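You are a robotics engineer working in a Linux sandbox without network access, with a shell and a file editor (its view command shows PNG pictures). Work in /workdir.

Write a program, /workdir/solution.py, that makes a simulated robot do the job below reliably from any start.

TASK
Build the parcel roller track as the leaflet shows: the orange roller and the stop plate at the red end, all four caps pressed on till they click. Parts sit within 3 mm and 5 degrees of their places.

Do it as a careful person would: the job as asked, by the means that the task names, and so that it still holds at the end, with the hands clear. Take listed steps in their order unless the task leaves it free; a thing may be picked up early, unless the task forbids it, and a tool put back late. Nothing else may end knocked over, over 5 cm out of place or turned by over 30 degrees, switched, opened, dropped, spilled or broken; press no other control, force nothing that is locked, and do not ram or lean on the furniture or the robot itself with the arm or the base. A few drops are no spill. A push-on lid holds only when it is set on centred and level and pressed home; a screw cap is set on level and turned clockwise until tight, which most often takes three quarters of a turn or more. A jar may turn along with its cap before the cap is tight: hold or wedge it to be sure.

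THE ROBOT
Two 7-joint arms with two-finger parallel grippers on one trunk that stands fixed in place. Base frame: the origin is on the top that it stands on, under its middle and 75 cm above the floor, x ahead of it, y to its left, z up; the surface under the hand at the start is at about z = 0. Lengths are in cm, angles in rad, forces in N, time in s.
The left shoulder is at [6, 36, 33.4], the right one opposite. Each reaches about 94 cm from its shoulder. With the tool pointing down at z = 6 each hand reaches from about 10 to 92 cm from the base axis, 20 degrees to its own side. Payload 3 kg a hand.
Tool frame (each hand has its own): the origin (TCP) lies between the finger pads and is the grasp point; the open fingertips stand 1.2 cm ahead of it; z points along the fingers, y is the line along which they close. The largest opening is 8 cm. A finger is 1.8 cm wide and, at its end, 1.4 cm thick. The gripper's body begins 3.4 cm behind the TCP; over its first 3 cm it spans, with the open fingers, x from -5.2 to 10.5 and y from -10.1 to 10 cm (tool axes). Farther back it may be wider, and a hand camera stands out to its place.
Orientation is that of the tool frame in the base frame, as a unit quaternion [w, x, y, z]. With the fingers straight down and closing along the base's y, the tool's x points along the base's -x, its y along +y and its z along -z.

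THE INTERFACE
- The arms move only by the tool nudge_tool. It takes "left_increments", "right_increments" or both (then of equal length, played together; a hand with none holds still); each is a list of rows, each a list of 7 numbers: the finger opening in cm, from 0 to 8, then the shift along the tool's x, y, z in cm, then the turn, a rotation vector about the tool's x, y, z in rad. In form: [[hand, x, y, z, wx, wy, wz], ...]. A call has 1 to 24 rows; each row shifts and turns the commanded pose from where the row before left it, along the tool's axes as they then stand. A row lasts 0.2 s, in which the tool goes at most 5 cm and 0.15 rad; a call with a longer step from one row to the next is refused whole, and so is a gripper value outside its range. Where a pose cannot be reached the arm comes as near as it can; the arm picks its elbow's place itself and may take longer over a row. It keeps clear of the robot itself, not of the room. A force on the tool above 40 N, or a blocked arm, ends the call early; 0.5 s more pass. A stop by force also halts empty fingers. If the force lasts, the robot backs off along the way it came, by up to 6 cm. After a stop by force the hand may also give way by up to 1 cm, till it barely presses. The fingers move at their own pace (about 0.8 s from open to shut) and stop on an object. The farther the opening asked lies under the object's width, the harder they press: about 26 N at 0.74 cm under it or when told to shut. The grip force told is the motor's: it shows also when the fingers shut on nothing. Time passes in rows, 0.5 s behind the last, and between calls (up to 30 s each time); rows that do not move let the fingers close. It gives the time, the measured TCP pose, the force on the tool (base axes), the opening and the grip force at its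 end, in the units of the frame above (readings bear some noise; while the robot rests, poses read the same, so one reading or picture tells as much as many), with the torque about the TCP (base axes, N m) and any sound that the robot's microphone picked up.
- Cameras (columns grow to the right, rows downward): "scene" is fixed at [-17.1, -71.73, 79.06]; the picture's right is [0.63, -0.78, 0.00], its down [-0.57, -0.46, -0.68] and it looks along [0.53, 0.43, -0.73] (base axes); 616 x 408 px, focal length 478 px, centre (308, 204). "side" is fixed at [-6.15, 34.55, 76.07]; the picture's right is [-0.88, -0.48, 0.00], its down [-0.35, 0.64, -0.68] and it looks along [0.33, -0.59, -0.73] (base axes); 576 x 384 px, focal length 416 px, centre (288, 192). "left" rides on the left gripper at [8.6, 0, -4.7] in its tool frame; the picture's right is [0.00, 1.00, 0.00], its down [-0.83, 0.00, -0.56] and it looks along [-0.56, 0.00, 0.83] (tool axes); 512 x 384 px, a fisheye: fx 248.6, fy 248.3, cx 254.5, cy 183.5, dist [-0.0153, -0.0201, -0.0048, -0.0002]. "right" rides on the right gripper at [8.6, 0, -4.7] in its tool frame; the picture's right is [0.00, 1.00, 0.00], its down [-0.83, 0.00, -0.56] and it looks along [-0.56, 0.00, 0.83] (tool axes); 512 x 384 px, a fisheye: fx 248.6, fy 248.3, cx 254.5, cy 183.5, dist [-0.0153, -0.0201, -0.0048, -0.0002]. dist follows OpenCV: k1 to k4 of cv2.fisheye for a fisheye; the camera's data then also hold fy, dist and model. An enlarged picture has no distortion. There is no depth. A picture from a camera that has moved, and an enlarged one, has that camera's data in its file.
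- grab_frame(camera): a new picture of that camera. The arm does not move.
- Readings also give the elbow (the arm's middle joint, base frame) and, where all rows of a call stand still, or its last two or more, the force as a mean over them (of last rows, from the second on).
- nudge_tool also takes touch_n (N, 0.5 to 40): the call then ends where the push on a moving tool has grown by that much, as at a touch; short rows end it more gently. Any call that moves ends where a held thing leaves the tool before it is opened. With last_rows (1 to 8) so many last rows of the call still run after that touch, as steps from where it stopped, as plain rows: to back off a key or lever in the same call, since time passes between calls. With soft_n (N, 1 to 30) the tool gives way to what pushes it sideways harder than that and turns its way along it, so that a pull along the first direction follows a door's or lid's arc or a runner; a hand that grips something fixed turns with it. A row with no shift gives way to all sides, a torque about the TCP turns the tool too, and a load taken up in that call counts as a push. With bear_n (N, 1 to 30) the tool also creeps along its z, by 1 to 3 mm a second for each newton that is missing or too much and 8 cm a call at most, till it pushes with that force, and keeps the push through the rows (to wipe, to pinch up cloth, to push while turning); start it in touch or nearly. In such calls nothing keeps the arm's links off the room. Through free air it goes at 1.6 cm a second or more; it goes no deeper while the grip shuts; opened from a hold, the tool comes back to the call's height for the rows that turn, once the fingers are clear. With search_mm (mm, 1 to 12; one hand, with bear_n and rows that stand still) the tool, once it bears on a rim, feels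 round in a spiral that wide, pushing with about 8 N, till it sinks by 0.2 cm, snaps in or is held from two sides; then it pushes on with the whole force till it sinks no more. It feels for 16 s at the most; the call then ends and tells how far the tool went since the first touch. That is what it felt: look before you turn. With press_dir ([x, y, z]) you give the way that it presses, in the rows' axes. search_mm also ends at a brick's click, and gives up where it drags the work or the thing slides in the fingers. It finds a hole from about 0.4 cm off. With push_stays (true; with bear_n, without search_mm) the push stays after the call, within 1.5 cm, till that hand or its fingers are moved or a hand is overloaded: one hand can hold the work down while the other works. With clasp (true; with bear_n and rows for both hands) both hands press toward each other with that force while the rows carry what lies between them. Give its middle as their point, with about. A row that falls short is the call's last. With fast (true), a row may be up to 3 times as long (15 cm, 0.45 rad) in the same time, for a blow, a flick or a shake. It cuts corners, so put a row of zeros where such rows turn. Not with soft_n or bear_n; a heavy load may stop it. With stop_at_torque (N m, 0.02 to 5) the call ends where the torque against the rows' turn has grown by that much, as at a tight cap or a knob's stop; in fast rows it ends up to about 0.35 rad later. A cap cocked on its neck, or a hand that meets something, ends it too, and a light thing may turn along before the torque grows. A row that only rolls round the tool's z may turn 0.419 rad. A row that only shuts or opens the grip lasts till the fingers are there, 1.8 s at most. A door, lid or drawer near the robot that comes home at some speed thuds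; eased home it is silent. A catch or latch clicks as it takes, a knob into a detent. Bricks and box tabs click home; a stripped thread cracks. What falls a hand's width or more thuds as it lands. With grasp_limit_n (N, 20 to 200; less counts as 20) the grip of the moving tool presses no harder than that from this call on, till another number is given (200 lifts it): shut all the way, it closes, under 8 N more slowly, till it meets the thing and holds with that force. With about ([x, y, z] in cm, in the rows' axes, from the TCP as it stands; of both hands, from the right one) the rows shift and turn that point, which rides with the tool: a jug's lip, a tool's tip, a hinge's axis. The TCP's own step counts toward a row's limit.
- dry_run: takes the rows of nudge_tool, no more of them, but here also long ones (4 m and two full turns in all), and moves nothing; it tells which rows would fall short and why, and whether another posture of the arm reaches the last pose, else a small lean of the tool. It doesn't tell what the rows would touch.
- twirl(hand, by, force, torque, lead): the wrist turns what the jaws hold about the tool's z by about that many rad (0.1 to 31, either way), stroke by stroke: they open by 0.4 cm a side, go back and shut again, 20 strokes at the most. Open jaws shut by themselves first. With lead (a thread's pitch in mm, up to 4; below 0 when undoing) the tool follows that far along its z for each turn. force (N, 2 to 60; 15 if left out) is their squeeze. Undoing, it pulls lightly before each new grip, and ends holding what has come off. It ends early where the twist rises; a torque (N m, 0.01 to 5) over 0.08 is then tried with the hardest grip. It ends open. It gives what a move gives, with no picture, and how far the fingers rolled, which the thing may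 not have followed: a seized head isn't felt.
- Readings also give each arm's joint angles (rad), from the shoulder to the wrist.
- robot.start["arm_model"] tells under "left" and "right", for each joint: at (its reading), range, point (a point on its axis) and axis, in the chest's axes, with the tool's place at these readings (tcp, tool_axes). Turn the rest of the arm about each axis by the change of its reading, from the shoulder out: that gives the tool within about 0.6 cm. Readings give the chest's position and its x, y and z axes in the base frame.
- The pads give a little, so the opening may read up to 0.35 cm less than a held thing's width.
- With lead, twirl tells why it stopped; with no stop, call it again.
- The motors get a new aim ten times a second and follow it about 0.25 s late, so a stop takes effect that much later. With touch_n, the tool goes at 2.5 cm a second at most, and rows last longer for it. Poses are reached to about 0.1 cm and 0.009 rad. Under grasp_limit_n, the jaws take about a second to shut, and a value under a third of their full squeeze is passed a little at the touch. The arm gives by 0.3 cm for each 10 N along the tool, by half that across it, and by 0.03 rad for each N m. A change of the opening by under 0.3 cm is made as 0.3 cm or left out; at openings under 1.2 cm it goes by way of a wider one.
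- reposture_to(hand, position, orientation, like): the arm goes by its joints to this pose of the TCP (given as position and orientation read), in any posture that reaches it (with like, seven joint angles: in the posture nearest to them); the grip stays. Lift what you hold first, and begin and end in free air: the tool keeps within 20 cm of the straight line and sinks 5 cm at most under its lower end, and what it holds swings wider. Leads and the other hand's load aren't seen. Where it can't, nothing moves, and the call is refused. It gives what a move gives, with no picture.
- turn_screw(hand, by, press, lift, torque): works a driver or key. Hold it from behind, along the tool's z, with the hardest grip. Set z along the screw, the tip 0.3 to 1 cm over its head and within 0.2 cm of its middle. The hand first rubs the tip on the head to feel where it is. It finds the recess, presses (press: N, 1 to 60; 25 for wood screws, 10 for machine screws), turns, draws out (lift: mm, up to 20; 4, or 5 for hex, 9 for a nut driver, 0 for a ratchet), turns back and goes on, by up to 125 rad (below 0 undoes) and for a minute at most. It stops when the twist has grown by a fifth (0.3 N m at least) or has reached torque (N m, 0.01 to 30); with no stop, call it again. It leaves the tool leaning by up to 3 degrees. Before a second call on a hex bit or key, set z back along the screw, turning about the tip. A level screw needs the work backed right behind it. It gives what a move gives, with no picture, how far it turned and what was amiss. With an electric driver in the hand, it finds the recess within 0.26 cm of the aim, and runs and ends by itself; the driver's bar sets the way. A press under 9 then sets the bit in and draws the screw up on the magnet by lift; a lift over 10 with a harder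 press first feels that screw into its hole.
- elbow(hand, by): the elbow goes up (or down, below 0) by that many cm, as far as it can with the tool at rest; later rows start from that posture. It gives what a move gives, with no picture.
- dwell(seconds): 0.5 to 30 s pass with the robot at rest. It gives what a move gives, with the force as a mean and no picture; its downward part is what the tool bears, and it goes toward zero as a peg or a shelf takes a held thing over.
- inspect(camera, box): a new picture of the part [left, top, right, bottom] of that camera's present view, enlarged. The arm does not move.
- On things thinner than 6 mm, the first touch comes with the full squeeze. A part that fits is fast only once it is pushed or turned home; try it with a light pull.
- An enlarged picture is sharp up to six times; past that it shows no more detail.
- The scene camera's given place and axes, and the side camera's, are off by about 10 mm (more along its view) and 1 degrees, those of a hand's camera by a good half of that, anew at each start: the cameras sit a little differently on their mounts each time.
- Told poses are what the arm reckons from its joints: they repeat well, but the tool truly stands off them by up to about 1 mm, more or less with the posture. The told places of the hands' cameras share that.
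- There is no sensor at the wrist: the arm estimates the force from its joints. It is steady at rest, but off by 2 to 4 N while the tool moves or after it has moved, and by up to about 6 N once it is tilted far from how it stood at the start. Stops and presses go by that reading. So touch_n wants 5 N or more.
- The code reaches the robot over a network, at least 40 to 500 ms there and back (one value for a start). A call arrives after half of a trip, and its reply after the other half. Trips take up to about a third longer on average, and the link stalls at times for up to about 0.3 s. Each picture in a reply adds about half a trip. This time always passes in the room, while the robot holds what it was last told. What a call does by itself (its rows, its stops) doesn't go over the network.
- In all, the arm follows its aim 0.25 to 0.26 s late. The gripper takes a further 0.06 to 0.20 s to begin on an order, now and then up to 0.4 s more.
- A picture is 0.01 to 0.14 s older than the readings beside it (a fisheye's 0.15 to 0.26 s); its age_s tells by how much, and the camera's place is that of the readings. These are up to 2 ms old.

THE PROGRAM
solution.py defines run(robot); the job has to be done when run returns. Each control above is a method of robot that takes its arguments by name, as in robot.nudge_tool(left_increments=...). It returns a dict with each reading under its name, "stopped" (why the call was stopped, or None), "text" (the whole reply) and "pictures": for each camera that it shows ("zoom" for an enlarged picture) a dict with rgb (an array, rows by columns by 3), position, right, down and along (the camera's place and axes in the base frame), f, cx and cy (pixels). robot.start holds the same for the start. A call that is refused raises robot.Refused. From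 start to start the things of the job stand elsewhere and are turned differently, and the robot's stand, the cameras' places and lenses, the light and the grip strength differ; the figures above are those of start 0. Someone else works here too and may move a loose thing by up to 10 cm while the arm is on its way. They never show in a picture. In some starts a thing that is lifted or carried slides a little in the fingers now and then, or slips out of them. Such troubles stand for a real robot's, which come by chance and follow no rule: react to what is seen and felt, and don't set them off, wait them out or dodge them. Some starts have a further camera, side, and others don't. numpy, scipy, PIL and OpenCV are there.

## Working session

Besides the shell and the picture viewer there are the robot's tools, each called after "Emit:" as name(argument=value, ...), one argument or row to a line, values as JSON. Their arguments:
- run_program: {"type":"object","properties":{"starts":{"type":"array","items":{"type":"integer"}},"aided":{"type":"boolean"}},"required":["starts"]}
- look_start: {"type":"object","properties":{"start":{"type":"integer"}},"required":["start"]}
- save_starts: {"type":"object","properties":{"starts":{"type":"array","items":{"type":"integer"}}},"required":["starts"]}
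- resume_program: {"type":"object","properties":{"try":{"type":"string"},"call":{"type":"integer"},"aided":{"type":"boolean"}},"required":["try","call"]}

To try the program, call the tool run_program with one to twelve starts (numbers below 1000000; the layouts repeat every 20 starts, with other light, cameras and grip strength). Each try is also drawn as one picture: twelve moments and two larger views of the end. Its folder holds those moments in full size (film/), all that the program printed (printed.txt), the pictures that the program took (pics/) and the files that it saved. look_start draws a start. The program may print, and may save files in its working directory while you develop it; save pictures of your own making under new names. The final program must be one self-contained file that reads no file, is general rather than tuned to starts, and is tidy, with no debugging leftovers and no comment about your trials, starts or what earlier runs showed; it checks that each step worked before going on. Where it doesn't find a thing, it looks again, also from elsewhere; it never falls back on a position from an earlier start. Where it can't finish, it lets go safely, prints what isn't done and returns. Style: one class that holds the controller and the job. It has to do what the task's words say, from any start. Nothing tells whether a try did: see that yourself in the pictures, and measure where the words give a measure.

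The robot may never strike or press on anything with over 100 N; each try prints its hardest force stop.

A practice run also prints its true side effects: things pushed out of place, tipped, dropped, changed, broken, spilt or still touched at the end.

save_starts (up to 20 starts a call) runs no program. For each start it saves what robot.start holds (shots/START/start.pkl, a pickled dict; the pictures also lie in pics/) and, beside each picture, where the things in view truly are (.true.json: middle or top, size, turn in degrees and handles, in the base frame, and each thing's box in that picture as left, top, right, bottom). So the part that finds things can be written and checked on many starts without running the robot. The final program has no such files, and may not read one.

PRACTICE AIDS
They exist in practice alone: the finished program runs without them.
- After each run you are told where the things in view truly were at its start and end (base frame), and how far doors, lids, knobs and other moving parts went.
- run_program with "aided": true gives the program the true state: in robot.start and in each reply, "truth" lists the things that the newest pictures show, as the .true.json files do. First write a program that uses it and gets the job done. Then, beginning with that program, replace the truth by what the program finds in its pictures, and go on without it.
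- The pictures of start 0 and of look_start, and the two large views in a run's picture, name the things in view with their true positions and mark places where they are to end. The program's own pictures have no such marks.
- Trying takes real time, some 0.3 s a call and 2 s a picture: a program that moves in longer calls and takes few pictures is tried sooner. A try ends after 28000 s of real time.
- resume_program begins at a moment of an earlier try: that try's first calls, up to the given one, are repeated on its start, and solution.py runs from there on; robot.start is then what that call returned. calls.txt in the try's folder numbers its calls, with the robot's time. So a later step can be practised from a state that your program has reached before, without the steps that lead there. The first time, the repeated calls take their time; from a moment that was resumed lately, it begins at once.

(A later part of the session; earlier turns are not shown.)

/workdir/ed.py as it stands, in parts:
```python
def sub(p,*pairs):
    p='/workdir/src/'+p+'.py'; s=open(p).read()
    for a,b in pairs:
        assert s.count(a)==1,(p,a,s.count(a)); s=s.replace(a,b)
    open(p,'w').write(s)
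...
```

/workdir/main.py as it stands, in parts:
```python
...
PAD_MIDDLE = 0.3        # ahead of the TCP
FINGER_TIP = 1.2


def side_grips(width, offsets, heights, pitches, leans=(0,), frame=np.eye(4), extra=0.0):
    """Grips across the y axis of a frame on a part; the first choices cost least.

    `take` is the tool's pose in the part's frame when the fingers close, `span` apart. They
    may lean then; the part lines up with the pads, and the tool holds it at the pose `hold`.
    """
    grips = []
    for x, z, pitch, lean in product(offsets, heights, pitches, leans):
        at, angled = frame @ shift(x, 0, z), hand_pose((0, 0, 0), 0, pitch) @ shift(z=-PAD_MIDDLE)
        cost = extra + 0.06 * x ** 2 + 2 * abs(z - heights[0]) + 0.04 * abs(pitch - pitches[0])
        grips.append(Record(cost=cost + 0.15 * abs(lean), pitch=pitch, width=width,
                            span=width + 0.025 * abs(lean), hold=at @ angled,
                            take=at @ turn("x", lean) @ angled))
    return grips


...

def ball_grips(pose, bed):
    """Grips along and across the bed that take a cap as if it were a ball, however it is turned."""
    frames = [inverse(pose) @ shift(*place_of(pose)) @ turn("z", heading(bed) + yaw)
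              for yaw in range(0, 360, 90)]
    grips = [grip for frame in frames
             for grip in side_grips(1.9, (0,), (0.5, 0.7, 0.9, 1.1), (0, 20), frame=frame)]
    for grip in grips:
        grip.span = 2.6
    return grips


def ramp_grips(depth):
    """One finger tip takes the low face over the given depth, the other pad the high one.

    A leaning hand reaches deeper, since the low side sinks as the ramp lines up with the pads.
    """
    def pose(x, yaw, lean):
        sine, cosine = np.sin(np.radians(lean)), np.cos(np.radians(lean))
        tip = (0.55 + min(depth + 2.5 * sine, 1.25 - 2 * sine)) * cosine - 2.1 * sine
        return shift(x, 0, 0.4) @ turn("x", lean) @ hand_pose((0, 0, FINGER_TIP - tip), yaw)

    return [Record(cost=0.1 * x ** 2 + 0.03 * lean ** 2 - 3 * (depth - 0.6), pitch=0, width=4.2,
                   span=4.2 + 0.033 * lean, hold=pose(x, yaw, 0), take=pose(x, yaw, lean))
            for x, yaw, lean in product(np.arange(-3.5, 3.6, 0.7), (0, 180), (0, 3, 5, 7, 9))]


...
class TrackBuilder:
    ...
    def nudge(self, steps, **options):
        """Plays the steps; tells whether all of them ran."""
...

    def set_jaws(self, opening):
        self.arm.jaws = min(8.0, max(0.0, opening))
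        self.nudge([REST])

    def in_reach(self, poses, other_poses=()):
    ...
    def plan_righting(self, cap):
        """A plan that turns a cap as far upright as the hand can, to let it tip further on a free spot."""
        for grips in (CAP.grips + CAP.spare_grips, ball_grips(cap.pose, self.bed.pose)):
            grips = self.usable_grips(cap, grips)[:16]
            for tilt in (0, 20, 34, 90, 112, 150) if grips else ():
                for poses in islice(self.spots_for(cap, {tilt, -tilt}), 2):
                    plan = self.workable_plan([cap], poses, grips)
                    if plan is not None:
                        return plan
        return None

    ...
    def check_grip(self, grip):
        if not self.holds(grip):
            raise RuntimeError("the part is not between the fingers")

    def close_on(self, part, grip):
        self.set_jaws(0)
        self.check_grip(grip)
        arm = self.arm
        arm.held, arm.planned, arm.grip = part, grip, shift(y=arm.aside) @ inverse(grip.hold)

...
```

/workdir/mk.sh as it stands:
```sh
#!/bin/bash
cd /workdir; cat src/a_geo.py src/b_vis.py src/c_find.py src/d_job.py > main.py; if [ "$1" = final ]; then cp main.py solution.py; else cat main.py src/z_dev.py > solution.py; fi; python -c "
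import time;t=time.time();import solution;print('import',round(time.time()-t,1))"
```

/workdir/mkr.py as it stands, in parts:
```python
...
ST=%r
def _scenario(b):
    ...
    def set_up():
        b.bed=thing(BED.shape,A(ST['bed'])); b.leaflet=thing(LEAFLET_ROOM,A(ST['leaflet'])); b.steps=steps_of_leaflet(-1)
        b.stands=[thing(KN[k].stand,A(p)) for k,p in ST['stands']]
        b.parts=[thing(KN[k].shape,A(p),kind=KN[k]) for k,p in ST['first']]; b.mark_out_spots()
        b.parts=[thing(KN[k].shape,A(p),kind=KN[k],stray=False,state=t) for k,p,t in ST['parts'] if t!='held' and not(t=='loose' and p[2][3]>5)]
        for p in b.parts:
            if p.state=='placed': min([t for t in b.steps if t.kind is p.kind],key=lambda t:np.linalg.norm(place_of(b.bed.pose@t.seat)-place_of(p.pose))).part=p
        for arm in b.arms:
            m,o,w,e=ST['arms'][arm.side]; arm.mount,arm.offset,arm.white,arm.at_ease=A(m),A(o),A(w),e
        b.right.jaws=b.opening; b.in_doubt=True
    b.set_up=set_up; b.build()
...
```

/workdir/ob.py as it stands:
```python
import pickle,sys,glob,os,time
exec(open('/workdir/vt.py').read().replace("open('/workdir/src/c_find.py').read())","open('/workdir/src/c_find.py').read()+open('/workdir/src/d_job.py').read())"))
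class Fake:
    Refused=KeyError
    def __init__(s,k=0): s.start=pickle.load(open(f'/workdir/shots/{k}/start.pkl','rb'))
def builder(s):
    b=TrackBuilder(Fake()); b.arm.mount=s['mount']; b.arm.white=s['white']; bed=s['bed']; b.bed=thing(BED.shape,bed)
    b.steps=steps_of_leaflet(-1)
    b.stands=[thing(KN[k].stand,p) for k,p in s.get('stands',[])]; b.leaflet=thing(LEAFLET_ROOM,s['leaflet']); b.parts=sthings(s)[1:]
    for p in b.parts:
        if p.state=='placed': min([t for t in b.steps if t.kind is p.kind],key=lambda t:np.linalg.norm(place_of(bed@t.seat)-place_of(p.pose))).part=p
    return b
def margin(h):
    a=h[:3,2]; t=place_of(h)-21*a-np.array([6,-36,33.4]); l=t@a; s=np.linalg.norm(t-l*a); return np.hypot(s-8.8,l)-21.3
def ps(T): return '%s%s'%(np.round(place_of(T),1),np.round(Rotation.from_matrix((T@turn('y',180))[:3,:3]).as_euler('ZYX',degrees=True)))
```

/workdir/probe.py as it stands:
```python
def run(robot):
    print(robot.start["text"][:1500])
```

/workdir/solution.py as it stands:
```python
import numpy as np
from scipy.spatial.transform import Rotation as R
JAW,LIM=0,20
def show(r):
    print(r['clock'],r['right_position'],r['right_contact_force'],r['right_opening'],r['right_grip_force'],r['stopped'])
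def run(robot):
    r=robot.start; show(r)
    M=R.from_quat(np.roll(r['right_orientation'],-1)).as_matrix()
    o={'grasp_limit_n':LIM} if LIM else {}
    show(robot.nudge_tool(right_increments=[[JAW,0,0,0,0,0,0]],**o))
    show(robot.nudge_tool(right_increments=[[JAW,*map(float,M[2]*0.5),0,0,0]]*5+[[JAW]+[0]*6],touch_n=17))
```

```bash
cd /workdir && cp probe.py solution.py; sed -n 225,470p runs/048_start107/calls.txt | awk '{printf "%s:%.0f:%s ", $1,$2,substr($4,1,3)}'; echo; grep -n -E '^(thread|pick|slot_in|put_on_pin|push_aside)' -B1 runs/049_start107/log.txt | grep -E '^[0-9]+[-:]' | cut -c1-130 | sed -n 28,70p
```

```text
225:326:dwe 226:326:ins 227:326:ins 228:327:ins 229:328:nud 230:330:nud 231:331:dwe 232:332:ins 233:332:dry 234:333:nud 235:334:dwe 236:335:ins 237:337:dry 238:338:dry 239:342:nud 240:343:dwe 241:343:ins 242:345:nud 243:348:nud 244:349:nud 245:351:nud 246:352:dry 247:357:nud 248:358:dwe 249:358:ins 250:359:ins 251:359:ins 252:361:nud 253:362:nud 254:363:nud 255:364:nud 256:365:nud 257:369:nud 258:370:dwe 259:370:ins 260:370:ins 261:371:ins 262:372:nud 263:374:nud 264:375:dwe 265:376:ins 266:376:dry 267:378:nud 268:379:dwe 269:379:ins 270:381:dry 271:381:dry 272:385:nud 273:386:dwe 274:386:ins 275:389:nud 276:392:nud 277:393:nud 278:395:nud 279:395:dry 280:400:nud 281:401:dwe 282:401:ins 283:402:ins 284:402:ins 285:404:nud 286:407:nud 287:409:dwe 288:409:ins 289:409:ins 290:410:ins 291:411:nud 292:413:nud 293:415:dwe 294:415:ins 295:415:dry 296:417:nud 297:418:dwe 298:418:ins 299:430:dry 300:430:dry 301:430:dry 302:434:nud 303:438:nud 304:441:nud 305:444:nud 306:444:dry 307:447:nud 308:448:dwe 309:449:gra 310:449:dry 311:453:nud 312:454:dwe 313:454:gra 314:455:dry 315:458:nud 316:459:dwe 317:459:gra 318:464:dry 319:465:dry 320:471:nud 321:472:dwe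 322:472:ins 323:473:dry 324:473:dry 325:478:nud 326:480:dwe 327:480:ins 328:480:dry 329:480:dry 330:483:nud 331:484:dwe 332:484:ins 333:492:dry 334:492:dry 335:497:nud 336:498:dwe 337:499:ins 338:501:nud 339:504:nud 340:505:nud 341:507:nud 342:508:dry 343:513:nud 344:514:dwe 345:515:ins 346:515:ins 347:516:ins 348:518:nud 349:519:nud 350:520:dwe 351:521:ins 352:521:ins 353:522:ins 354:523:nud 355:525:nud 356:526:dwe 357:527:ins 358:527:dry 359:528:nud 360:530:dwe 361:530:ins 362:530:dry 363:536:nud 364:537:elb 365:540:dry 366:541:dry 367:546:nud 368:547:dwe 369:547:ins 370:549:nud 371:552:nud 372:553:nud 373:555:nud 374:555:dry 375:561:nud 376:562:dwe 377:562:ins 378:562:ins 379:563:ins 380:565:nud 381:569:nud 382:570:dwe 383:570:ins 384:570:ins 385:571:ins 386:572:nud 387:574:nud 388:576:dwe 389:576:ins 390:576:dry 391:578:nud 392:579:dwe 393:579:ins 394:581:dry 395:585:nud 396:586:dry 397:586:dry 398:587:dry 399:587:dry 400:593:nud 401:594:dwe 402:594:ins 403:597:nud 404:600:nud 405:601:nud 406:603:nud 407:603:dry 408:608:nud 409:610:dwe 410:610:ins 411:610:ins 412:611:ins 413:613:nud 414:614:nud 415:615:nud 416:616:nud 417:619:nud 418:620:dwe 419:620:ins 420:621:ins 421:621:ins 422:624:nud 423:625:nud 424:628:nud 425:629:dwe 426:629:ins 427:629:dry 428:631:nud 429:632:dwe 430:632:ins 431:633:dry 432:638:nud 433:639:elb 434:641:dry 435:642:dry 436:646:nud 437:648:dwe 438:648:ins 439:651:nud 440:653:nud 441:655:nud 442:656:nud 443:657:dry 444:662:nud 445:664:dwe 446:664:ins 447:664:ins 448:664:ins 449:667:nud 450:668:nud 451:671:nud 452:672:dwe 453:672:ins 454:673:ins 455:673:ins 456:675:nud 457:677:nud 458:680:nud 459:681:dwe 460:681:ins 461:682:dry 462:683:nud 463:684:dwe 464:684:ins 465:685:dry 466:690:nud 467:691:elb 468:700:dry 469:706:nud 470:706:dry 
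164:slot_in True h[0.01 0.06] 
174-forget push_aside ramp[41.48 -27.84 2.13] y-84.7 t0.0 0.95/276 
175:push_aside True (8.0s)
190-  #342 498s R[37.66 -26.85 5.13][95 -0 0] F[1 2 -1] op4.14 J[-0.0 0.2 0.2 2.9 -0.3 0.1 -1.2] 
191:pick True   
197-locate_held 0.87/136 0.87/136 0.79/190 ramp[23.45 -11.32 5.33] y179.7 t0.2 slid[0.09 -0.09 0.02][0.4 -0.2 0.0] 
198:slot_in True h[2.39 2.38] 
210-  #374 545s R[40.29 -11.16 8.96][90 33 0] F[1 1 0] op0.60 J[-0.0 0.4 0.8 2.3 -0.8 1.1 -0.2] 
211:pick True   
218-locate_held 0.91/110 0.91/110 0.91/110 stop plate[23.48 -35.49 4.71] y-0.4 t0.3 slid[-0.30 0.13 0.06][0.0 -1.4 0.0] 
219:slot_in True h[0.21 0.21] 
231-  #408 594s R[32.82 6.44 4.96][-0 36 0] F[2 -1 -1] op1.40 J[0.1 0.8 0.7 2.1 -0.0 0.9 0.9] 
232:pick True   
240-  #422 613s R[17.79 -20.89 6.03][90 36 0] F[1 1 2] op1.40 J[-0.3 0.2 1.3 2.9 -0.6 0.8 0.0] stopped in row 10 (right hand): TOU
241:thread True h[0.04 0.08] 
253-  #442 645s R[27.96 11.88 5.08][180 29 0] F[2 2 0] op1.40 J[-1.3 -0.6 2.5 2.3 -0.7 0.3 -1.2] 
254:pick True   
260-locate_held 1.00/155 1.00/155 1.00/266 guide bar[29.33 -23.81 7.91] y89.9 t0.8 slid[-0.03 0.12 0.02][0.0 -0.3 -0.2] 
261:thread False h[2.47 2.90] 
268-  #466 674s R[29.47 -22.21 6.13][90 29 0] F[-0 2 0] op1.40 J[-1.4 -0.1 2.1 2.9 -0.5 0.6 -0.4] stopped in row 11 (right hand): 
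269:thread True h[0.02 0.06] 
293-  #507 744s R[34.77 -38.16 4.94][-50 50 -0] F[1 2 1] op1.89 J[-1.4 0.7 1.0 2.6 -0.2 1.0 0.7] 
294:pick True   
300-  #516 756s R[17.95 -37.40 8.79][-10 50 -0] F[0 1 2] op1.89 J[-1.9 0.3 1.5 3.0 -0.4 1.1 0.3] 
301:put_on_pin True h0.56 [] 
320-  #542 802s R[36.09 -19.26 4.78][20 30 0] F[1 -0 -1] op1.86 J[-1.9 -0.4 2.4 2.5 0.5 0.9 -0.2] 
321:pick True   
327-  #551 816s R[17.77 -10.42 8.12][90 30 0] F[-0 -5 16] op1.86 J[-1.2 -0.1 2.5 2.8 -0.2 0.8 -0.2] heard: snap
328:put_on_pin True h0.01 ['snap'] 
340-  #571 850s R[34.84 -32.51 4.79][-10 30 -0] F[1 1 1] op1.89 J[-2.0 -0.4 2.2 2.7 0.6 0.9 -0.3] 
341:pick True   
346-  #579 861s R[29.54 -37.50 8.15][-40 30 0] F[3 0 -5] op1.89 J[-2.0 0.2 1.7 2.9 -0.0 0.7 0.5] heard: snap stopped in row 10 (ri
347:put_on_pin True h0.15 ['snap'] 
382-  #641 969s R[37.81 -18.89 4.84][43 30 0] F[1 1 2] op1.91 J[-1.6 -0.6 2.2 2.4 0.5 1.0 -0.6] 
383:pick True   
389-  #650 982s R[29.35 -10.39 8.14][90 30 0] F[2 -4 12] op1.91 J[-1.0 -0.4 2.1 2.6 0.1 0.8 -0.7] heard: snap
390:put_on_pin True h0.08 ['snap'] 
```

Emit:
resume_program(
  try="048_start107",
  call=422,
)

```text
start 107: the program ran to its end; ended at 624 s after 0 calls; force stops 1, the hardest at 46 N; side effects: track guide0 is still touched; picture: runs/053_start107/film.png
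truly, at the start (base frame, cm): slotted rail middle [29.8, -4.0, 2.0], turned 0.0 degrees; yellow guide bar middle [29.8, 6.4, 1.7], turned 0.0 degrees; slotted rail middle [29.8, 1.2, 2.0], turned 0.0 degrees; yellow guide bar middle [29.8, 11.6, 1.7], turned 0.0 degrees; blue roller middle [22.4, -45.6, 2.1], turned -90.0 degrees; blue roller middle [22.4, -58.6, 2.1], turned -90.0 degrees; blue roller middle [37.2, -45.6, 2.1], turned -90.0 degrees; blue roller middle [37.2, -52.1, 2.1], turned -90.0 degrees; orange brake roller middle [22.4, -52.1, 2.1], turned -90.0 degrees; red stop plate middle [40.3, -13.5, 3.9], turned 0.0 degrees; green ramp middle [41.6, -27.9, 2.2], turned 6.0 degrees; push cap middle [37.5, -9.7, 1.5], turned 93.0 degrees; push cap middle [36.0, -19.3, 1.5], turned -54.0 degrees; push cap middle [34.8, -32.5, 1.5], turned -90.0 degrees; push cap middle [34.8, -38.0, 1.5], turned -90.0 degrees; track leaflet middle [55.2, -24.0, 13.3], turned -90.0 degrees
truly, at the end (base frame, cm): slotted rail middle [17.7, -24.1, 2.8], turned -90.0 degrees; yellow guide bar middle [17.8, -24.0, 5.3], turned 90.0 degrees; slotted rail middle [29.5, -24.1, 2.8], turned -90.0 degrees; yellow guide bar middle [29.8, 11.6, 1.7], turned 0.0 degrees; blue roller middle [23.6, -15.5, 3.3], turned -90.0 degrees; blue roller middle [23.6, -19.8, 3.3], turned -90.0 degrees; blue roller middle [23.7, -28.4, 3.3], turned -90.0 degrees; blue roller middle [23.7, -24.1, 3.3], turned -90.0 degrees; orange brake roller middle [23.6, -32.7, 3.3], turned -90.0 degrees; red stop plate middle [23.5, -35.7, 4.5], turned -90.0 degrees; green ramp middle [23.6, -11.4, 3.0], turned -90.0 degrees; push cap middle [37.5, -9.7, 1.5], turned 93.0 degrees; push cap middle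 [36.0, -19.3, 1.5], turned -54.0 degrees; push cap middle [34.8, -32.5, 1.5], turned -90.0 degrees; push cap middle [34.8, -38.0, 1.5], turned -90.0 degrees; track bed middle [23.6, -24.0, 4.1], turned -90.0 degrees
clock: 624.2
left_position: [28.33, 65.88, 36.25]
left_orientation: [-0.119, -0.378, 0.917, -0.047]
left_contact_force: [-0.2, 0.3, 1.4]
left_torque: [-0.11, -0.01, -0.33]
left_opening: 8.0
left_grip_force: 0.1
left_joint angles: [0.054, -0.613, -0.817, 2.346, -0.391, 1.524, 0.251]
left_elbow: [-7.22, 42.77, 62.51]
right_position: [17.82, -20.82, 6.11]
right_orientation: [-0.219, -0.67, 0.675, -0.217]
right_contact_force: [0.5, 0.3, 0.4]
right_torque: [0.27, -0.12, -0.12]
right_opening: 1.4
right_grip_force: 40.3
right_joint angles: [-0.293, 0.143, 1.292, 2.946, -0.609, 0.831, 0.04]
right_elbow: [14.79, -30.4, 64.39]
right joints allow a turn about the tool's z of: [2.094, -0.175]
chest position: [-0.01, -0.0, 33.38]
chest axes: [[1.0, 0.0, 0.0], [0.0, 1.0, 0.0], [0.0, 0.0, 1.0]]
stops so far: 1, the hardest at 46 N
stopped in row 11 (right hand): the force on the tool changed by as much as was asked; the commanded pose now lies on the row's line, as far along as the tool got
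```

Emit:
resume_program(
  try="048_start107",
  call=421,
)

```text
start 107: the program ran to its end; ended at 621 s after 0 calls; force stops 1, the hardest at 46 N; side effects: track guide0 is still touched; picture: runs/054_start107/film.png
truly, at the start (base frame, cm): slotted rail middle [29.8, -4.0, 2.0], turned 0.0 degrees; yellow guide bar middle [29.8, 6.4, 1.7], turned 0.0 degrees; slotted rail middle [29.8, 1.2, 2.0], turned 0.0 degrees; yellow guide bar middle [29.8, 11.6, 1.7], turned 0.0 degrees; blue roller middle [22.4, -45.6, 2.1], turned -90.0 degrees; blue roller middle [22.4, -58.6, 2.1], turned -90.0 degrees; blue roller middle [37.2, -45.6, 2.1], turned -90.0 degrees; blue roller middle [37.2, -52.1, 2.1], turned -90.0 degrees; orange brake roller middle [22.4, -52.1, 2.1], turned -90.0 degrees; red stop plate middle [40.3, -13.5, 3.9], turned 0.0 degrees; green ramp middle [41.6, -27.9, 2.2], turned 6.0 degrees; push cap middle [37.5, -9.7, 1.5], turned 93.0 degrees; push cap middle [36.0, -19.3, 1.5], turned -54.0 degrees; push cap middle [34.8, -32.5, 1.5], turned -90.0 degrees; push cap middle [34.8, -38.0, 1.5], turned -90.0 degrees; track leaflet middle [55.2, -24.0, 13.3], turned -90.0 degrees
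truly, at the end (base frame, cm): slotted rail middle [17.7, -24.1, 2.8], turned -90.0 degrees; yellow guide bar middle [17.8, -24.0, 7.9], turned 90.0 degrees; slotted rail middle [29.5, -24.1, 2.8], turned -90.0 degrees; yellow guide bar middle [29.8, 11.6, 1.7], turned 0.0 degrees; blue roller middle [23.6, -15.5, 3.3], turned -90.0 degrees; blue roller middle [23.6, -19.8, 3.3], turned -90.0 degrees; blue roller middle [23.7, -28.4, 3.3], turned -90.0 degrees; blue roller middle [23.7, -24.1, 3.3], turned -90.0 degrees; orange brake roller middle [23.6, -32.7, 3.3], turned -90.0 degrees; red stop plate middle [23.5, -35.7, 4.5], turned -90.0 degrees; green ramp middle [23.6, -11.4, 3.0], turned -90.0 degrees; push cap middle [37.5, -9.7, 1.5], turned 93.0 degrees; push cap middle [36.0, -19.3, 1.5], turned -54.0 degrees; push cap middle [34.8, -32.5, 1.5], turned -90.0 degrees; push cap middle [34.8, -38.0, 1.5], turned -90.0 degrees; track bed middle [23.6, -24.0, 4.1], turned -90.0 degrees
5.49 times; it has an f, cx and cy of its own
```

```bash
cd /workdir && grep -n -B7 -A4 'passed its limit\|hardest' runs/043_start65/log.txt | cut -c1-250 | head -40
```

```text
218-  #378 500s R[17.89 -20.62 9.94][90 36 0] F[2 1 -1] op1.40 J[0.1 -0.3 1.1 3.0 0.0 0.9 -0.5] 
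219-  #379 501s R[17.74 -20.59 9.92][90 36 0] F[2 1 -1] op1.40 J[0.1 -0.3 1.1 3.0 0.0 0.9 -0.4] 
220-  #380 502s R[17.76 -20.61 9.95][90 36 0] F[2 1 -2] op1.40 J[0.1 -0.3 1.1 3.0 0.0 0.9 -0.4] 
221-  #381 503s R[17.90 -20.63 9.93][90 36 0] F[2 1 -2] op1.40 J[0.1 -0.3 1.1 3.0 0.0 0.9 -0.4] 
222-  #382 504s R[17.77 -20.63 10.00][90 36 0] F[2 1 -1] op1.40 J[0.1 -0.3 1.1 3.0 0.0 0.9 -0.4] 
223-  #383 506s R[17.76 -20.60 8.61][90 36 0] F[2 2 0] op1.40 J[0.0 -0.2 1.2 3.0 -0.1 0.8 -0.4] 
224-locate_held 0.98/183 0.98/183 0.98/297 guide bar[17.64 -23.99 7.78] y89.7 t0.2 slid[-0.01 0.10 0.01][-0.0 -0.3 -0.1] 
225:  #388 511s R[17.75 -20.56 6.12][90 36 0] F[2 1 -1] op1.40 J[-0.2 0.1 1.2 2.9 -0.6 0.8 0.0] stopped in row 11 (right hand): the force on the tool passed its limit at 44 N (the readings are from after the stop)
226-thread True h[0.08 0.06] 
227-  #389 512s R[17.74 -20.56 6.12][90 36 0] F[2 1 -1] op2.90 J[-0.2 0.1 1.2 2.9 -0.6 0.8 0.0] 
228-  #390 514s R[17.74 -20.55 11.11][90 36 0] F[1 1 0] op2.90 J[0.2 -0.4 1.1 3.0 0.1 0.9 -0.5] 
229-  #394 517s R[24.78 -20.57 13.16][90 36 0] F[-2 -2 0] op2.90 J[-0.0 -0.3 1.0 2.9 -0.1 0.9 -0.6] 
```

```bash
cd /workdir && cat > probe.py <<'E'
def run(robot):
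    print("\n".join(l for l in robot.start["text"].splitlines() if not l.startswith(("left", "chest"))))
E
cp probe.py solution.py; ls old; ls runs | tail -5
```

```text
final_048.py
solution_035.py
src_020
src_025
src_026pre
src_027
src_029
src_031
src_034
src_035
src_043
src_047
050_start86
051_start86
052_start86
053_start107
054_start107
```

Emit:
resume_program(
  try="048_start107",
  call=381,
)

```text
start 107: the program ran to its end; ended at 569 s after 0 calls; force stops 1, the hardest at 46 N; side effects: track stop is still touched; picture: runs/055_start107/film.png
truly, at the start (base frame, cm): slotted rail middle [29.8, -4.0, 2.0], turned 0.0 degrees; yellow guide bar middle [29.8, 6.4, 1.7], turned 0.0 degrees; slotted rail middle [29.8, 1.2, 2.0], turned 0.0 degrees; yellow guide bar middle [29.8, 11.6, 1.7], turned 0.0 degrees; blue roller middle [22.4, -45.6, 2.1], turned -90.0 degrees; blue roller middle [22.4, -58.6, 2.1], turned -90.0 degrees; blue roller middle [37.2, -45.6, 2.1], turned -90.0 degrees; blue roller middle [37.2, -52.1, 2.1], turned -90.0 degrees; orange brake roller middle [22.4, -52.1, 2.1], turned -90.0 degrees; red stop plate middle [40.3, -13.5, 3.9], turned 0.0 degrees; green ramp middle [41.6, -27.9, 2.2], turned 6.0 degrees; push cap middle [37.5, -9.7, 1.5], turned 93.0 degrees; push cap middle [36.0, -19.3, 1.5], turned -54.0 degrees; push cap middle [34.8, -32.5, 1.5], turned -90.0 degrees; push cap middle [34.8, -38.0, 1.5], turned -90.0 degrees; track leaflet middle [55.2, -24.0, 13.3], turned -90.0 degrees
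truly, at the end (base frame, cm): slotted rail middle [17.7, -24.1, 2.8], turned -90.0 degrees; yellow guide bar middle [29.8, 6.4, 1.7], turned 0.0 degrees; slotted rail middle [29.5, -24.1, 2.8], turned -90.0 degrees; yellow guide bar middle [29.8, 11.6, 1.7], turned 0.0 degrees; blue roller middle [23.6, -15.5, 3.3], turned -90.0 degrees; blue roller middle [23.6, -19.8, 3.3], turned -90.0 degrees; blue roller middle [23.7, -28.4, 3.3], turned -90.0 degrees; blue roller middle [23.7, -24.1, 3.3], turned -90.0 degrees; orange brake roller middle [23.6, -32.7, 3.3], turned -90.0 degrees; red stop plate middle [23.6, -35.7, 4.5], turned -90.0 degrees; green ramp middle [23.6, -11.4, 3.0], turned -90.0 degrees; push cap middle [37.5, -9.7, 1.5], turned 93.0 degrees; push cap middle [36.0, -19.3, 1.5], turned -54.0 degrees; push cap middle [34.8, -32.5, 1.5], turned -90.0 degrees; push cap middle [34.8, -38.0, 1.5], turned -90.0 degrees; track board middle [29.8, -24.0, 1.3], turned -90.0 degrees
clock: 568.6
right_position: [25.83, -35.68, 7.05]
right_orientation: [-0.286, 0.004, 0.958, 0.0]
right_contact_force: [0.5, 2.6, 0.6]
right_torque: [0.03, -0.02, 0.15]
right_opening: 0.6
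right_grip_force: 40.3
right_joint angles: [-0.585, -0.016, 0.602, 2.948, 0.026, 0.784, -0.003]
right_elbow: [13.89, -35.6, 65.09]
right joints allow a turn about the tool's z of: [1.92, -3.491]
stops so far: 1, the hardest at 46 N
stopped in row 16 (right hand): the force on the tool changed by as much as was asked; the commanded pose now lies on the row's line, as far along as the tool got
```

Emit:
resume_program(
  try="048_start107",
  call=257,
)

```text
start 107: the program ran to its end; ended at 369 s after 0 calls; force stops 1, the hardest at 46 N; side effects: track roller1 is still touched; picture: runs/056_start107/film.png
truly, at the start (base frame, cm): slotted rail middle [29.8, -4.0, 2.0], turned 0.0 degrees; yellow guide bar middle [29.8, 6.4, 1.7], turned 0.0 degrees; slotted rail middle [29.8, 1.2, 2.0], turned 0.0 degrees; yellow guide bar middle [29.8, 11.6, 1.7], turned 0.0 degrees; blue roller middle [22.4, -45.6, 2.1], turned -90.0 degrees; blue roller middle [22.4, -58.6, 2.1], turned -90.0 degrees; blue roller middle [37.2, -45.6, 2.1], turned -90.0 degrees; blue roller middle [37.2, -52.1, 2.1], turned -90.0 degrees; orange brake roller middle [22.4, -52.1, 2.1], turned -90.0 degrees; red stop plate middle [40.3, -13.5, 3.9], turned 0.0 degrees; green ramp middle [41.6, -27.9, 2.2], turned 6.0 degrees; push cap middle [37.5, -9.7, 1.5], turned 93.0 degrees; push cap middle [36.0, -19.3, 1.5], turned -54.0 degrees; push cap middle [34.8, -32.5, 1.5], turned -90.0 degrees; push cap middle [34.8, -38.0, 1.5], turned -90.0 degrees; track leaflet middle [55.2, -24.0, 13.3], turned -90.0 degrees
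truly, at the end (base frame, cm): slotted rail middle [17.7, -24.0, 2.8], turned -90.0 degrees; yellow guide bar middle [29.8, 6.4, 1.7], turned 0.0 degrees; slotted rail middle [29.5, -24.0, 2.8], turned -90.0 degrees; yellow guide bar middle [29.8, 11.6, 1.7], turned 0.0 degrees; blue roller middle [22.4, -45.6, 2.1], turned -90.0 degrees; blue roller middle [23.6, -19.7, 3.3], turned -90.0 degrees; blue roller middle [23.7, -28.3, 3.3], turned -90.0 degrees; blue roller middle [23.7, -24.1, 3.3], turned -90.0 degrees; orange brake roller middle [23.6, -32.7, 3.3], turned -90.0 degrees; red stop plate middle [40.3, -13.5, 3.9], turned 0.0 degrees; green ramp middle [41.6, -27.9, 2.2], turned 6.0 degrees; push cap middle [37.5, -9.7, 1.5], turned 93.0 degrees; push cap middle [36.0, -19.3, 1.5], turned -54.0 degrees; push cap middle [34.8, -32.5, 1.5], turned -90.0 degrees; push cap middle [34.8, -38.0, 1.5], turned -90.0 degrees; track bed middle [23.6, -24.0, 4.1], turned -90.0 degrees
clock: 368.6
right_position: [22.65, -19.68, 4.19]
right_orientation: [-0.276, 0.001, 0.961, 0.003]
right_contact_force: [0.3, 0.5, 2.9]
right_torque: [0.14, -0.02, 0.17]
right_opening: 2.37
right_grip_force: 40.3
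right_joint angles: [-0.162, 0.187, 0.73, 2.901, 0.323, 0.597, 0.278]
right_elbow: [18.59, -32.5, 63.29]
right joints allow a turn about the tool's z of: [1.92, -4.887]
stops so far: 1, the hardest at 46 N
stopped in row 13 (right hand): the force on the tool changed by as much as was asked; the commanded pose now lies on the row's line, as far along as the tool got
```

```bash
cd /workdir && sed -n 62,225p runs/048_start107/calls.txt | awk '{printf "%s:%.1f:%s ", $1,$2,substr($4,1,3)}'; echo; cat ed.py; grep -n "squeeze" src/*.py | head
```

```text
62:89.6:dry 63:92.4:nud 64:93.6:dwe 65:93.8:ins 66:94.1:dry 67:96.0:nud 68:97.3:dwe 69:97.5:ins 70:97.8:dry 71:99.3:nud 72:100.5:dwe 73:100.7:ins 74:105.7:dry 75:105.9:dry 76:106.9:dry 77:107.1:dry 78:108.0:dry 79:108.2:dry 80:109.1:dry 81:109.4:dry 82:110.3:dry 83:110.6:dry 84:111.0:dry 85:116.6:nud 86:118.0:nud 87:118.7:dry 88:119.2:dry 89:125.4:nud 90:128.3:nud 91:129.6:dwe 92:129.8:ins 93:132.7:nud 94:135.4:nud 95:136.8:nud 96:139.2:nud 97:139.7:dry 98:144.8:nud 99:146.0:dwe 100:146.2:ins 101:146.7:ins 102:147.0:ins 103:149.3:nud 104:150.5:nud 105:153.2:nud 106:154.4:dwe 107:154.6:ins 108:155.1:ins 109:155.4:ins 110:160.1:nud 111:161.3:nud 112:163.3:nud 113:164.6:dwe 114:164.7:ins 115:165.1:dry 116:166.6:nud 117:167.8:dwe 118:168.0:ins 119:170.4:dry 120:170.8:dry 121:175.5:nud 122:176.8:dwe 123:177.0:ins 124:179.7:nud 125:182.6:nud 126:183.7:nud 127:185.6:nud 128:186.1:dry 129:191.3:nud 130:192.5:dwe 131:192.7:ins 132:193.2:ins 133:193.5:ins 134:196.2:nud 135:198.9:nud 136:200.1:dwe 137:200.3:ins 138:200.7:ins 139:201.0:ins 140:205.2:nud 141:206.4:nud 142:208.5:nud 143:209.7:dwe 144:209.9:ins 145:210.3:dry 146:211.8:nud 147:213.0:dwe 148:213.2:ins 149:215.0:dry 150:215.3:dry 151:219.8:nud 152:221.1:dwe 153:221.3:ins 154:223.5:nud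 155:226.3:nud 156:227.5:nud 157:229.4:nud 158:229.7:dry 159:233.8:nud 160:235.1:dwe 161:235.3:ins 162:235.7:ins 163:236.2:ins 164:238.0:nud 165:240.3:nud 166:242.7:nud 167:243.9:dwe 168:244.2:ins 169:244.5:ins 170:244.8:ins 171:247.0:nud 172:249.1:nud 173:250.3:dwe 174:250.5:ins 175:250.8:dry 176:252.3:nud 177:253.6:dwe 178:253.8:ins 179:258.7:dry 180:259.0:dry 181:262.1:nud 182:263.4:dwe 183:263.6:ins 184:265.9:nud 185:268.9:nud 186:269.9:nud 187:271.9:nud 188:272.2:dry 189:275.9:nud 190:277.1:dwe 191:277.3:ins 192:277.7:ins 193:278.0:ins 194:279.8:nud 195:283.4:nud 196:284.6:dwe 197:284.9:ins 198:285.3:ins 199:285.6:ins 200:287.0:nud 201:289.1:nud 202:290.3:dwe 203:290.6:ins 204:290.9:dry 205:292.4:nud 206:293.6:dwe 207:293.9:ins 208:297.8:dry 209:298.1:dry 210:302.2:nud 211:303.4:dwe 212:303.7:ins 213:305.9:nud 214:308.8:nud 215:310.2:nud 216:312.1:nud 217:312.4:dry 218:316.9:nud 219:318.1:dwe 220:318.4:ins 221:318.8:ins 222:319.1:ins 223:320.9:nud 224:324.5:nud 225:325.7:dwe 
def sub(p,*pairs):
    p='/workdir/src/'+p+'.py'; s=open(p).read()
    for a,b in pairs:
        assert s.count(a)==1,(p,a,s.count(a)); s=s.replace(a,b)
    open(p,'w').write(s)
def between(p,a,b,new):
    p='/workdir/src/'+p+'.py'; s=open(p).read(); i=s.index(a); j=s.index(b,i+1); open(p,'w').write(s[:i]+new+s[j:])
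```

Emit:
resume_program(
  try="048_start107",
  call=165,
)

```text
start 107: the program ran to its end; ended at 240 s after 0 calls; force stops 1, the hardest at 46 N; side effects: track roller4 is still touched; picture: runs/057_start107/film.png
truly, at the start (base frame, cm): slotted rail middle [29.8, -4.0, 2.0], turned 0.0 degrees; yellow guide bar middle [29.8, 6.4, 1.7], turned 0.0 degrees; slotted rail middle [29.8, 1.2, 2.0], turned 0.0 degrees; yellow guide bar middle [29.8, 11.6, 1.7], turned 0.0 degrees; blue roller middle [22.4, -45.6, 2.1], turned -90.0 degrees; blue roller middle [22.4, -58.6, 2.1], turned -90.0 degrees; blue roller middle [37.2, -45.6, 2.1], turned -90.0 degrees; blue roller middle [37.2, -52.1, 2.1], turned -90.0 degrees; orange brake roller middle [22.4, -52.1, 2.1], turned -90.0 degrees; red stop plate middle [40.3, -13.5, 3.9], turned 0.0 degrees; green ramp middle [41.6, -27.9, 2.2], turned 6.0 degrees; push cap middle [37.5, -9.7, 1.5], turned 93.0 degrees; push cap middle [36.0, -19.3, 1.5], turned -54.0 degrees; push cap middle [34.8, -32.5, 1.5], turned -90.0 degrees; push cap middle [34.8, -38.0, 1.5], turned -90.0 degrees; track leaflet middle [55.2, -24.0, 13.3], turned -90.0 degrees
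truly, at the end (base frame, cm): slotted rail middle [17.7, -24.0, 2.8], turned -90.0 degrees; yellow guide bar middle [29.8, 6.4, 1.7], turned 0.0 degrees; slotted rail middle [29.5, -24.0, 2.8], turned -90.0 degrees; yellow guide bar middle [29.8, 11.6, 1.7], turned 0.0 degrees; blue roller middle [22.4, -45.6, 2.1], turned -90.0 degrees; blue roller middle [22.4, -58.6, 2.1], turned -90.0 degrees; blue roller middle [37.2, -45.6, 2.1], turned -90.0 degrees; blue roller middle [37.2, -52.1, 2.1], turned -90.0 degrees; orange brake roller middle [23.6, -32.6, 4.2], turned -90.0 degrees; red stop plate middle [40.3, -13.5, 3.9], turned 0.0 degrees; green ramp middle [41.6, -27.9, 2.2], turned 6.0 degrees; push cap middle [37.5, -9.7, 1.5], turned 93.0 degrees; push cap middle [36.0, -19.3, 1.5], turned -54.0 degrees; push cap middle [34.8, -32.5, 1.5], turned -90.0 degrees; push cap middle [34.8, -38.0, 1.5], turned -90.0 degrees; track bed middle [23.6, -24.0, 4.1], turned -90.0 degrees
clock: 240.3
right_position: [23.57, -32.54, 5.15]
right_orientation: [-0.295, 0.002, 0.956, 0.003]
right_contact_force: [-1.2, 0.3, 0.8]
right_torque: [0.15, -0.17, 0.03]
right_opening: 2.37
right_grip_force: 40.3
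right_joint angles: [-0.445, 0.063, 0.562, 2.983, 0.068, 0.7, 0.065]
right_elbow: [15.99, -35.9, 64.49]
right joints allow a turn about the tool's z of: [1.92, -3.665]
stops so far: 1, the hardest at 46 N
stopped in row 8 (right hand): the force on the tool changed by as much as was asked; the commanded pose now lies on the row's line, as far along as the tool got
```

Emit:
resume_program(
  try="048_start107",
  call=110,
)

```text
start 107: the program ran to its end; ended at 160 s after 0 calls; force stops 1, the hardest at 46 N; side effects: track rail0 is still touched; picture: runs/058_start107/film.png
truly, at the start (base frame, cm): slotted rail middle [29.8, -4.0, 2.0], turned 0.0 degrees; yellow guide bar middle [29.8, 6.4, 1.7], turned 0.0 degrees; slotted rail middle [29.8, 1.2, 2.0], turned 0.0 degrees; yellow guide bar middle [29.8, 11.6, 1.7], turned 0.0 degrees; blue roller middle [22.4, -45.6, 2.1], turned -90.0 degrees; blue roller middle [22.4, -58.6, 2.1], turned -90.0 degrees; blue roller middle [37.2, -45.6, 2.1], turned -90.0 degrees; blue roller middle [37.2, -52.1, 2.1], turned -90.0 degrees; orange brake roller middle [22.4, -52.1, 2.1], turned -90.0 degrees; red stop plate middle [40.3, -13.5, 3.9], turned 0.0 degrees; green ramp middle [41.6, -27.9, 2.2], turned 6.0 degrees; push cap middle [37.5, -9.7, 1.5], turned 93.0 degrees; push cap middle [36.0, -19.3, 1.5], turned -54.0 degrees; push cap middle [34.8, -32.5, 1.5], turned -90.0 degrees; push cap middle [34.8, -38.0, 1.5], turned -90.0 degrees; track leaflet middle [55.2, -24.0, 13.3], turned -90.0 degrees
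truly, at the end (base frame, cm): slotted rail middle [17.7, -24.0, 2.8], turned -90.0 degrees; yellow guide bar middle [29.8, 6.4, 1.7], turned 0.0 degrees; slotted rail middle [29.8, 1.2, 2.0], turned 0.0 degrees; yellow guide bar middle [29.8, 11.6, 1.7], turned 0.0 degrees; blue roller middle [22.4, -45.6, 2.1], turned -90.0 degrees; blue roller middle [22.4, -58.6, 2.1], turned -90.0 degrees; blue roller middle [37.2, -45.6, 2.1], turned -90.0 degrees; blue roller middle [37.2, -52.1, 2.1], turned -90.0 degrees; orange brake roller middle [22.4, -52.1, 2.1], turned -90.0 degrees; red stop plate middle [40.3, -13.5, 3.9], turned 0.0 degrees; green ramp middle [41.6, -27.9, 2.2], turned 6.0 degrees; push cap middle [37.5, -9.7, 1.5], turned 93.0 degrees; push cap middle [36.0, -19.3, 1.5], turned -54.0 degrees; push cap middle [34.8, -32.5, 1.5], turned -90.0 degrees; push cap middle [34.8, -38.0, 1.5], turned -90.0 degrees; track bed middle [23.6, -24.0, 4.1], turned -90.0 degrees
clock: 160.1
right_position: [17.74, -20.56, 4.06]
right_orientation: [-0.218, -0.671, 0.675, -0.217]
right_contact_force: [0.6, 1.0, -1.7]
right_torque: [0.09, -0.03, 0.05]
right_opening: 1.38
right_grip_force: 40.3
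right_joint angles: [0.166, 0.209, 0.813, 2.915, -0.689, 0.784, 0.112]
right_elbow: [16.99, -28.1, 63.09]
right joints allow a turn about the tool's z of: [1.92, -1.571]
stops so far: 1, the hardest at 46 N
stopped in row 19 (right hand): the force on the tool changed by as much as was asked; the commanded pose now lies on the row's line, as far along as the tool got
```

Emit:
resume_program(
  try="048_start107",
  call=105,
)

```text
start 107: the program ran to its end; ended at 153 s after 0 calls; force stops 1, the hardest at 46 N; side effects: track rail0 is still touched; picture: runs/059_start107/film.png
truly, at the start (base frame, cm): slotted rail middle [29.8, -4.0, 2.0], turned 0.0 degrees; yellow guide bar middle [29.8, 6.4, 1.7], turned 0.0 degrees; slotted rail middle [29.8, 1.2, 2.0], turned 0.0 degrees; yellow guide bar middle [29.8, 11.6, 1.7], turned 0.0 degrees; blue roller middle [22.4, -45.6, 2.1], turned -90.0 degrees; blue roller middle [22.4, -58.6, 2.1], turned -90.0 degrees; blue roller middle [37.2, -45.6, 2.1], turned -90.0 degrees; blue roller middle [37.2, -52.1, 2.1], turned -90.0 degrees; orange brake roller middle [22.4, -52.1, 2.1], turned -90.0 degrees; red stop plate middle [40.3, -13.5, 3.9], turned 0.0 degrees; green ramp middle [41.6, -27.9, 2.2], turned 6.0 degrees; push cap middle [37.5, -9.7, 1.5], turned 93.0 degrees; push cap middle [36.0, -19.3, 1.5], turned -54.0 degrees; push cap middle [34.8, -32.5, 1.5], turned -90.0 degrees; push cap middle [34.8, -38.0, 1.5], turned -90.0 degrees; track leaflet middle [55.2, -24.0, 13.3], turned -90.0 degrees
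truly, at the end (base frame, cm): slotted rail middle [17.7, -24.0, 8.1], turned -90.0 degrees; yellow guide bar middle [29.8, 6.4, 1.7], turned 0.0 degrees; slotted rail middle [29.8, 1.2, 2.0], turned 0.0 degrees; yellow guide bar middle [29.8, 11.6, 1.7], turned 0.0 degrees; blue roller middle [22.4, -45.6, 2.1], turned -90.0 degrees; blue roller middle [22.4, -58.6, 2.1], turned -90.0 degrees; blue roller middle [37.2, -45.6, 2.1], turned -90.0 degrees; blue roller middle [37.2, -52.1, 2.1], turned -90.0 degrees; orange brake roller middle [22.4, -52.1, 2.1], turned -90.0 degrees; red stop plate middle [40.3, -13.5, 3.9], turned 0.0 degrees; green ramp middle [41.6, -27.9, 2.2], turned 6.0 degrees; push cap middle [37.5, -9.7, 1.5], turned 93.0 degrees; push cap middle [36.0, -19.3, 1.5], turned -54.0 degrees; push cap middle [34.8, -32.5, 1.5], turned -90.0 degrees; push cap middle [34.8, -38.0, 1.5], turned -90.0 degrees; track bed middle [23.6, -24.0, 4.1], turned -90.0 degrees
clock: 153.2
right_position: [17.73, -20.56, 9.34]
right_orientation: [-0.219, -0.672, 0.674, -0.215]
right_contact_force: [1.4, 1.5, -2.0]
right_torque: [0.08, -0.04, -0.03]
right_opening: 1.38
right_grip_force: 40.3
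right_joint angles: [0.269, -0.201, 0.923, 2.991, -0.113, 0.848, -0.335]
right_elbow: [2.89, -30.0, 65.39]
right joints allow a turn about the tool's z of: [3.316, -3.316]
stops so far: 1, the hardest at 46 N
```

Emit:
resume_program(
  try="048_start107",
  call=95,
)

```text
start 107: the program ran to its end; ended at 137 s after 0 calls; force stops 1, the hardest at 46 N; side effects: track rail0 is still touched; picture: runs/060_start107/film.png
truly, at the start (base frame, cm): slotted rail middle [29.8, -4.0, 2.0], turned 0.0 degrees; yellow guide bar middle [29.8, 6.4, 1.7], turned 0.0 degrees; slotted rail middle [29.8, 1.2, 2.0], turned 0.0 degrees; yellow guide bar middle [29.8, 11.6, 1.7], turned 0.0 degrees; blue roller middle [22.4, -45.6, 2.1], turned -90.0 degrees; blue roller middle [22.4, -58.6, 2.1], turned -90.0 degrees; blue roller middle [37.2, -45.6, 2.1], turned -90.0 degrees; blue roller middle [37.2, -52.1, 2.1], turned -90.0 degrees; orange brake roller middle [22.4, -52.1, 2.1], turned -90.0 degrees; red stop plate middle [40.3, -13.5, 3.9], turned 0.0 degrees; green ramp middle [41.6, -27.9, 2.2], turned 6.0 degrees; push cap middle [37.5, -9.7, 1.5], turned 93.0 degrees; push cap middle [36.0, -19.3, 1.5], turned -54.0 degrees; push cap middle [34.8, -32.5, 1.5], turned -90.0 degrees; push cap middle [34.8, -38.0, 1.5], turned -90.0 degrees; track leaflet middle [55.2, -24.0, 13.3], turned -90.0 degrees
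truly, at the end (base frame, cm): slotted rail middle [29.8, -4.0, 2.0], turned 0.0 degrees; yellow guide bar middle [29.8, 6.4, 1.7], turned 0.0 degrees; slotted rail middle [29.8, 1.2, 2.0], turned 0.0 degrees; yellow guide bar middle [29.8, 11.6, 1.7], turned 0.0 degrees; blue roller middle [22.4, -45.6, 2.1], turned -90.0 degrees; blue roller middle [22.4, -58.6, 2.1], turned -90.0 degrees; blue roller middle [37.2, -45.6, 2.1], turned -90.0 degrees; blue roller middle [37.2, -52.1, 2.1], turned -90.0 degrees; orange brake roller middle [22.4, -52.1, 2.1], turned -90.0 degrees; red stop plate middle [40.3, -13.5, 3.9], turned 0.0 degrees; green ramp middle [41.6, -27.9, 2.2], turned 6.0 degrees; push cap middle [37.5, -9.7, 1.5], turned 93.0 degrees; push cap middle [36.0, -19.3, 1.5], turned -54.0 degrees; push cap middle [34.8, -32.5, 1.5], turned -90.0 degrees; push cap middle [34.8, -38.0, 1.5], turned -90.0 degrees; track bed middle [23.6, -24.0, 4.1], turned -90.0 degrees
clock: 136.8
right_position: [26.17, -3.97, 3.43]
right_orientation: [0.001, 0.952, 0.0, 0.305]
right_contact_force: [-0.6, 0.4, 0.0]
right_mean force: [-0.66, 1.06, 1.58]
right_torque: [-0.07, 0.1, -0.24]
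right_opening: 1.38
right_grip_force: 40.1
right_joint angles: [0.215, 0.445, 0.841, 2.669, -1.847, 0.855, -0.422]
right_elbow: [22.8, -26.01, 59.61]
right joints allow a turn about the tool's z of: [2.618, -3.142]
stops so far: 1, the hardest at 46 N
stopped in row 1 (right hand): the force on the tool passed its limit at 46 N (the readings are from after the stop); the commanded pose is now the measured one
```

```bash
cd /workdir && python - <<'E'
from ed import *
sub('c_find',
("""FINGER_TIP = 1.2

""","""FINGER_TIP = 1.2
FULL_SQUEEZE, LIGHT_SQUEEZE = 200, 20       # limits for the grip force

"""),
("""                            span=width + 0.025 * abs(lean), hold=at @ angled,
""","""                            span=width + 0.025 * abs(lean), squeeze=FULL_SQUEEZE, hold=at @ angled,
"""),
('''def ball_grips(pose, bed):
    """Grips along and across the bed that take a cap as if it were a ball, however it is turned."""
''','''def ball_grips(pose, bed, heights):
    """Grips along and across the bed that take a cap as if it were a ball, however it is turned.

    They are light, since a hard one would squeeze a round thing out of the finger tips.
    """
'''),
("""    grips = [grip for frame in frames
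             for grip in side_grips(1.9, (0,), (0.5, 0.7, 0.9, 1.1), (0, 20), frame=frame)]
    for grip in grips:
        grip.span = 2.6
""","""    grips = [grip for frame in frames for grip in side_grips(1.9, (0,), heights, (0, 20), frame=frame)]
    for grip in grips:
        grip.span, grip.squeeze = 2.6, LIGHT_SQUEEZE
"""),
("""                   span=4.2 + 0.033 * lean, hold=pose(x, yaw, 0), take=pose(x, yaw, lean))
""","""                   span=4.2 + 0.033 * lean, squeeze=FULL_SQUEEZE,
                   hold=pose(x, yaw, 0), take=pose(x, yaw, lean))
"""))
sub('d_job',
("""    def set_jaws(self, opening):
        self.arm.jaws = min(8.0, max(0.0, opening))
        self.nudge([REST])
""","""    def set_jaws(self, opening, **options):
        self.arm.jaws = min(8.0, max(0.0, opening))
        self.nudge([REST], **options)
"""),
("""        for grips in (CAP.grips + CAP.spare_grips, ball_grips(cap.pose, self.bed.pose)):
""","""        deep, shallow = (ball_grips(cap.pose, self.bed.pose, heights) for heights in ((0.5, 0.7), (0.9, 1.1)))
        for grips in (CAP.grips + CAP.spare_grips, deep, shallow):
"""),
("""        self.set_jaws(0)
        self.check_grip(grip)
        arm = self.arm
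""","""        self.set_jaws(0, grasp_limit_n=grip.squeeze)
        self.check_grip(grip)
        arm = self.arm
"""))
E
python mkr.py 049_start86 9999 && python - <<'E'
s=open('/workdir/solution.py').read()
a="for k,p,t in ST['parts'] if t!='held'"
assert s.count(a)==1
s=s.replace(a,a+" and not(k=='cap' and p[0][3]>25 and p[1][3]>-15)")
s=s.replace("b.right.jaws=b.opening; b.in_doubt=True","b.right.jaws=b.opening; b.in_doubt=True; b.last_seen['cap']=[A([34.8,-33,8.])]")
open('/workdir/solution.py','w').write(s)
E
python -c "import solution"; awk 'length>110' src/[a-d]_*.py
```

```text
import 0.8
```

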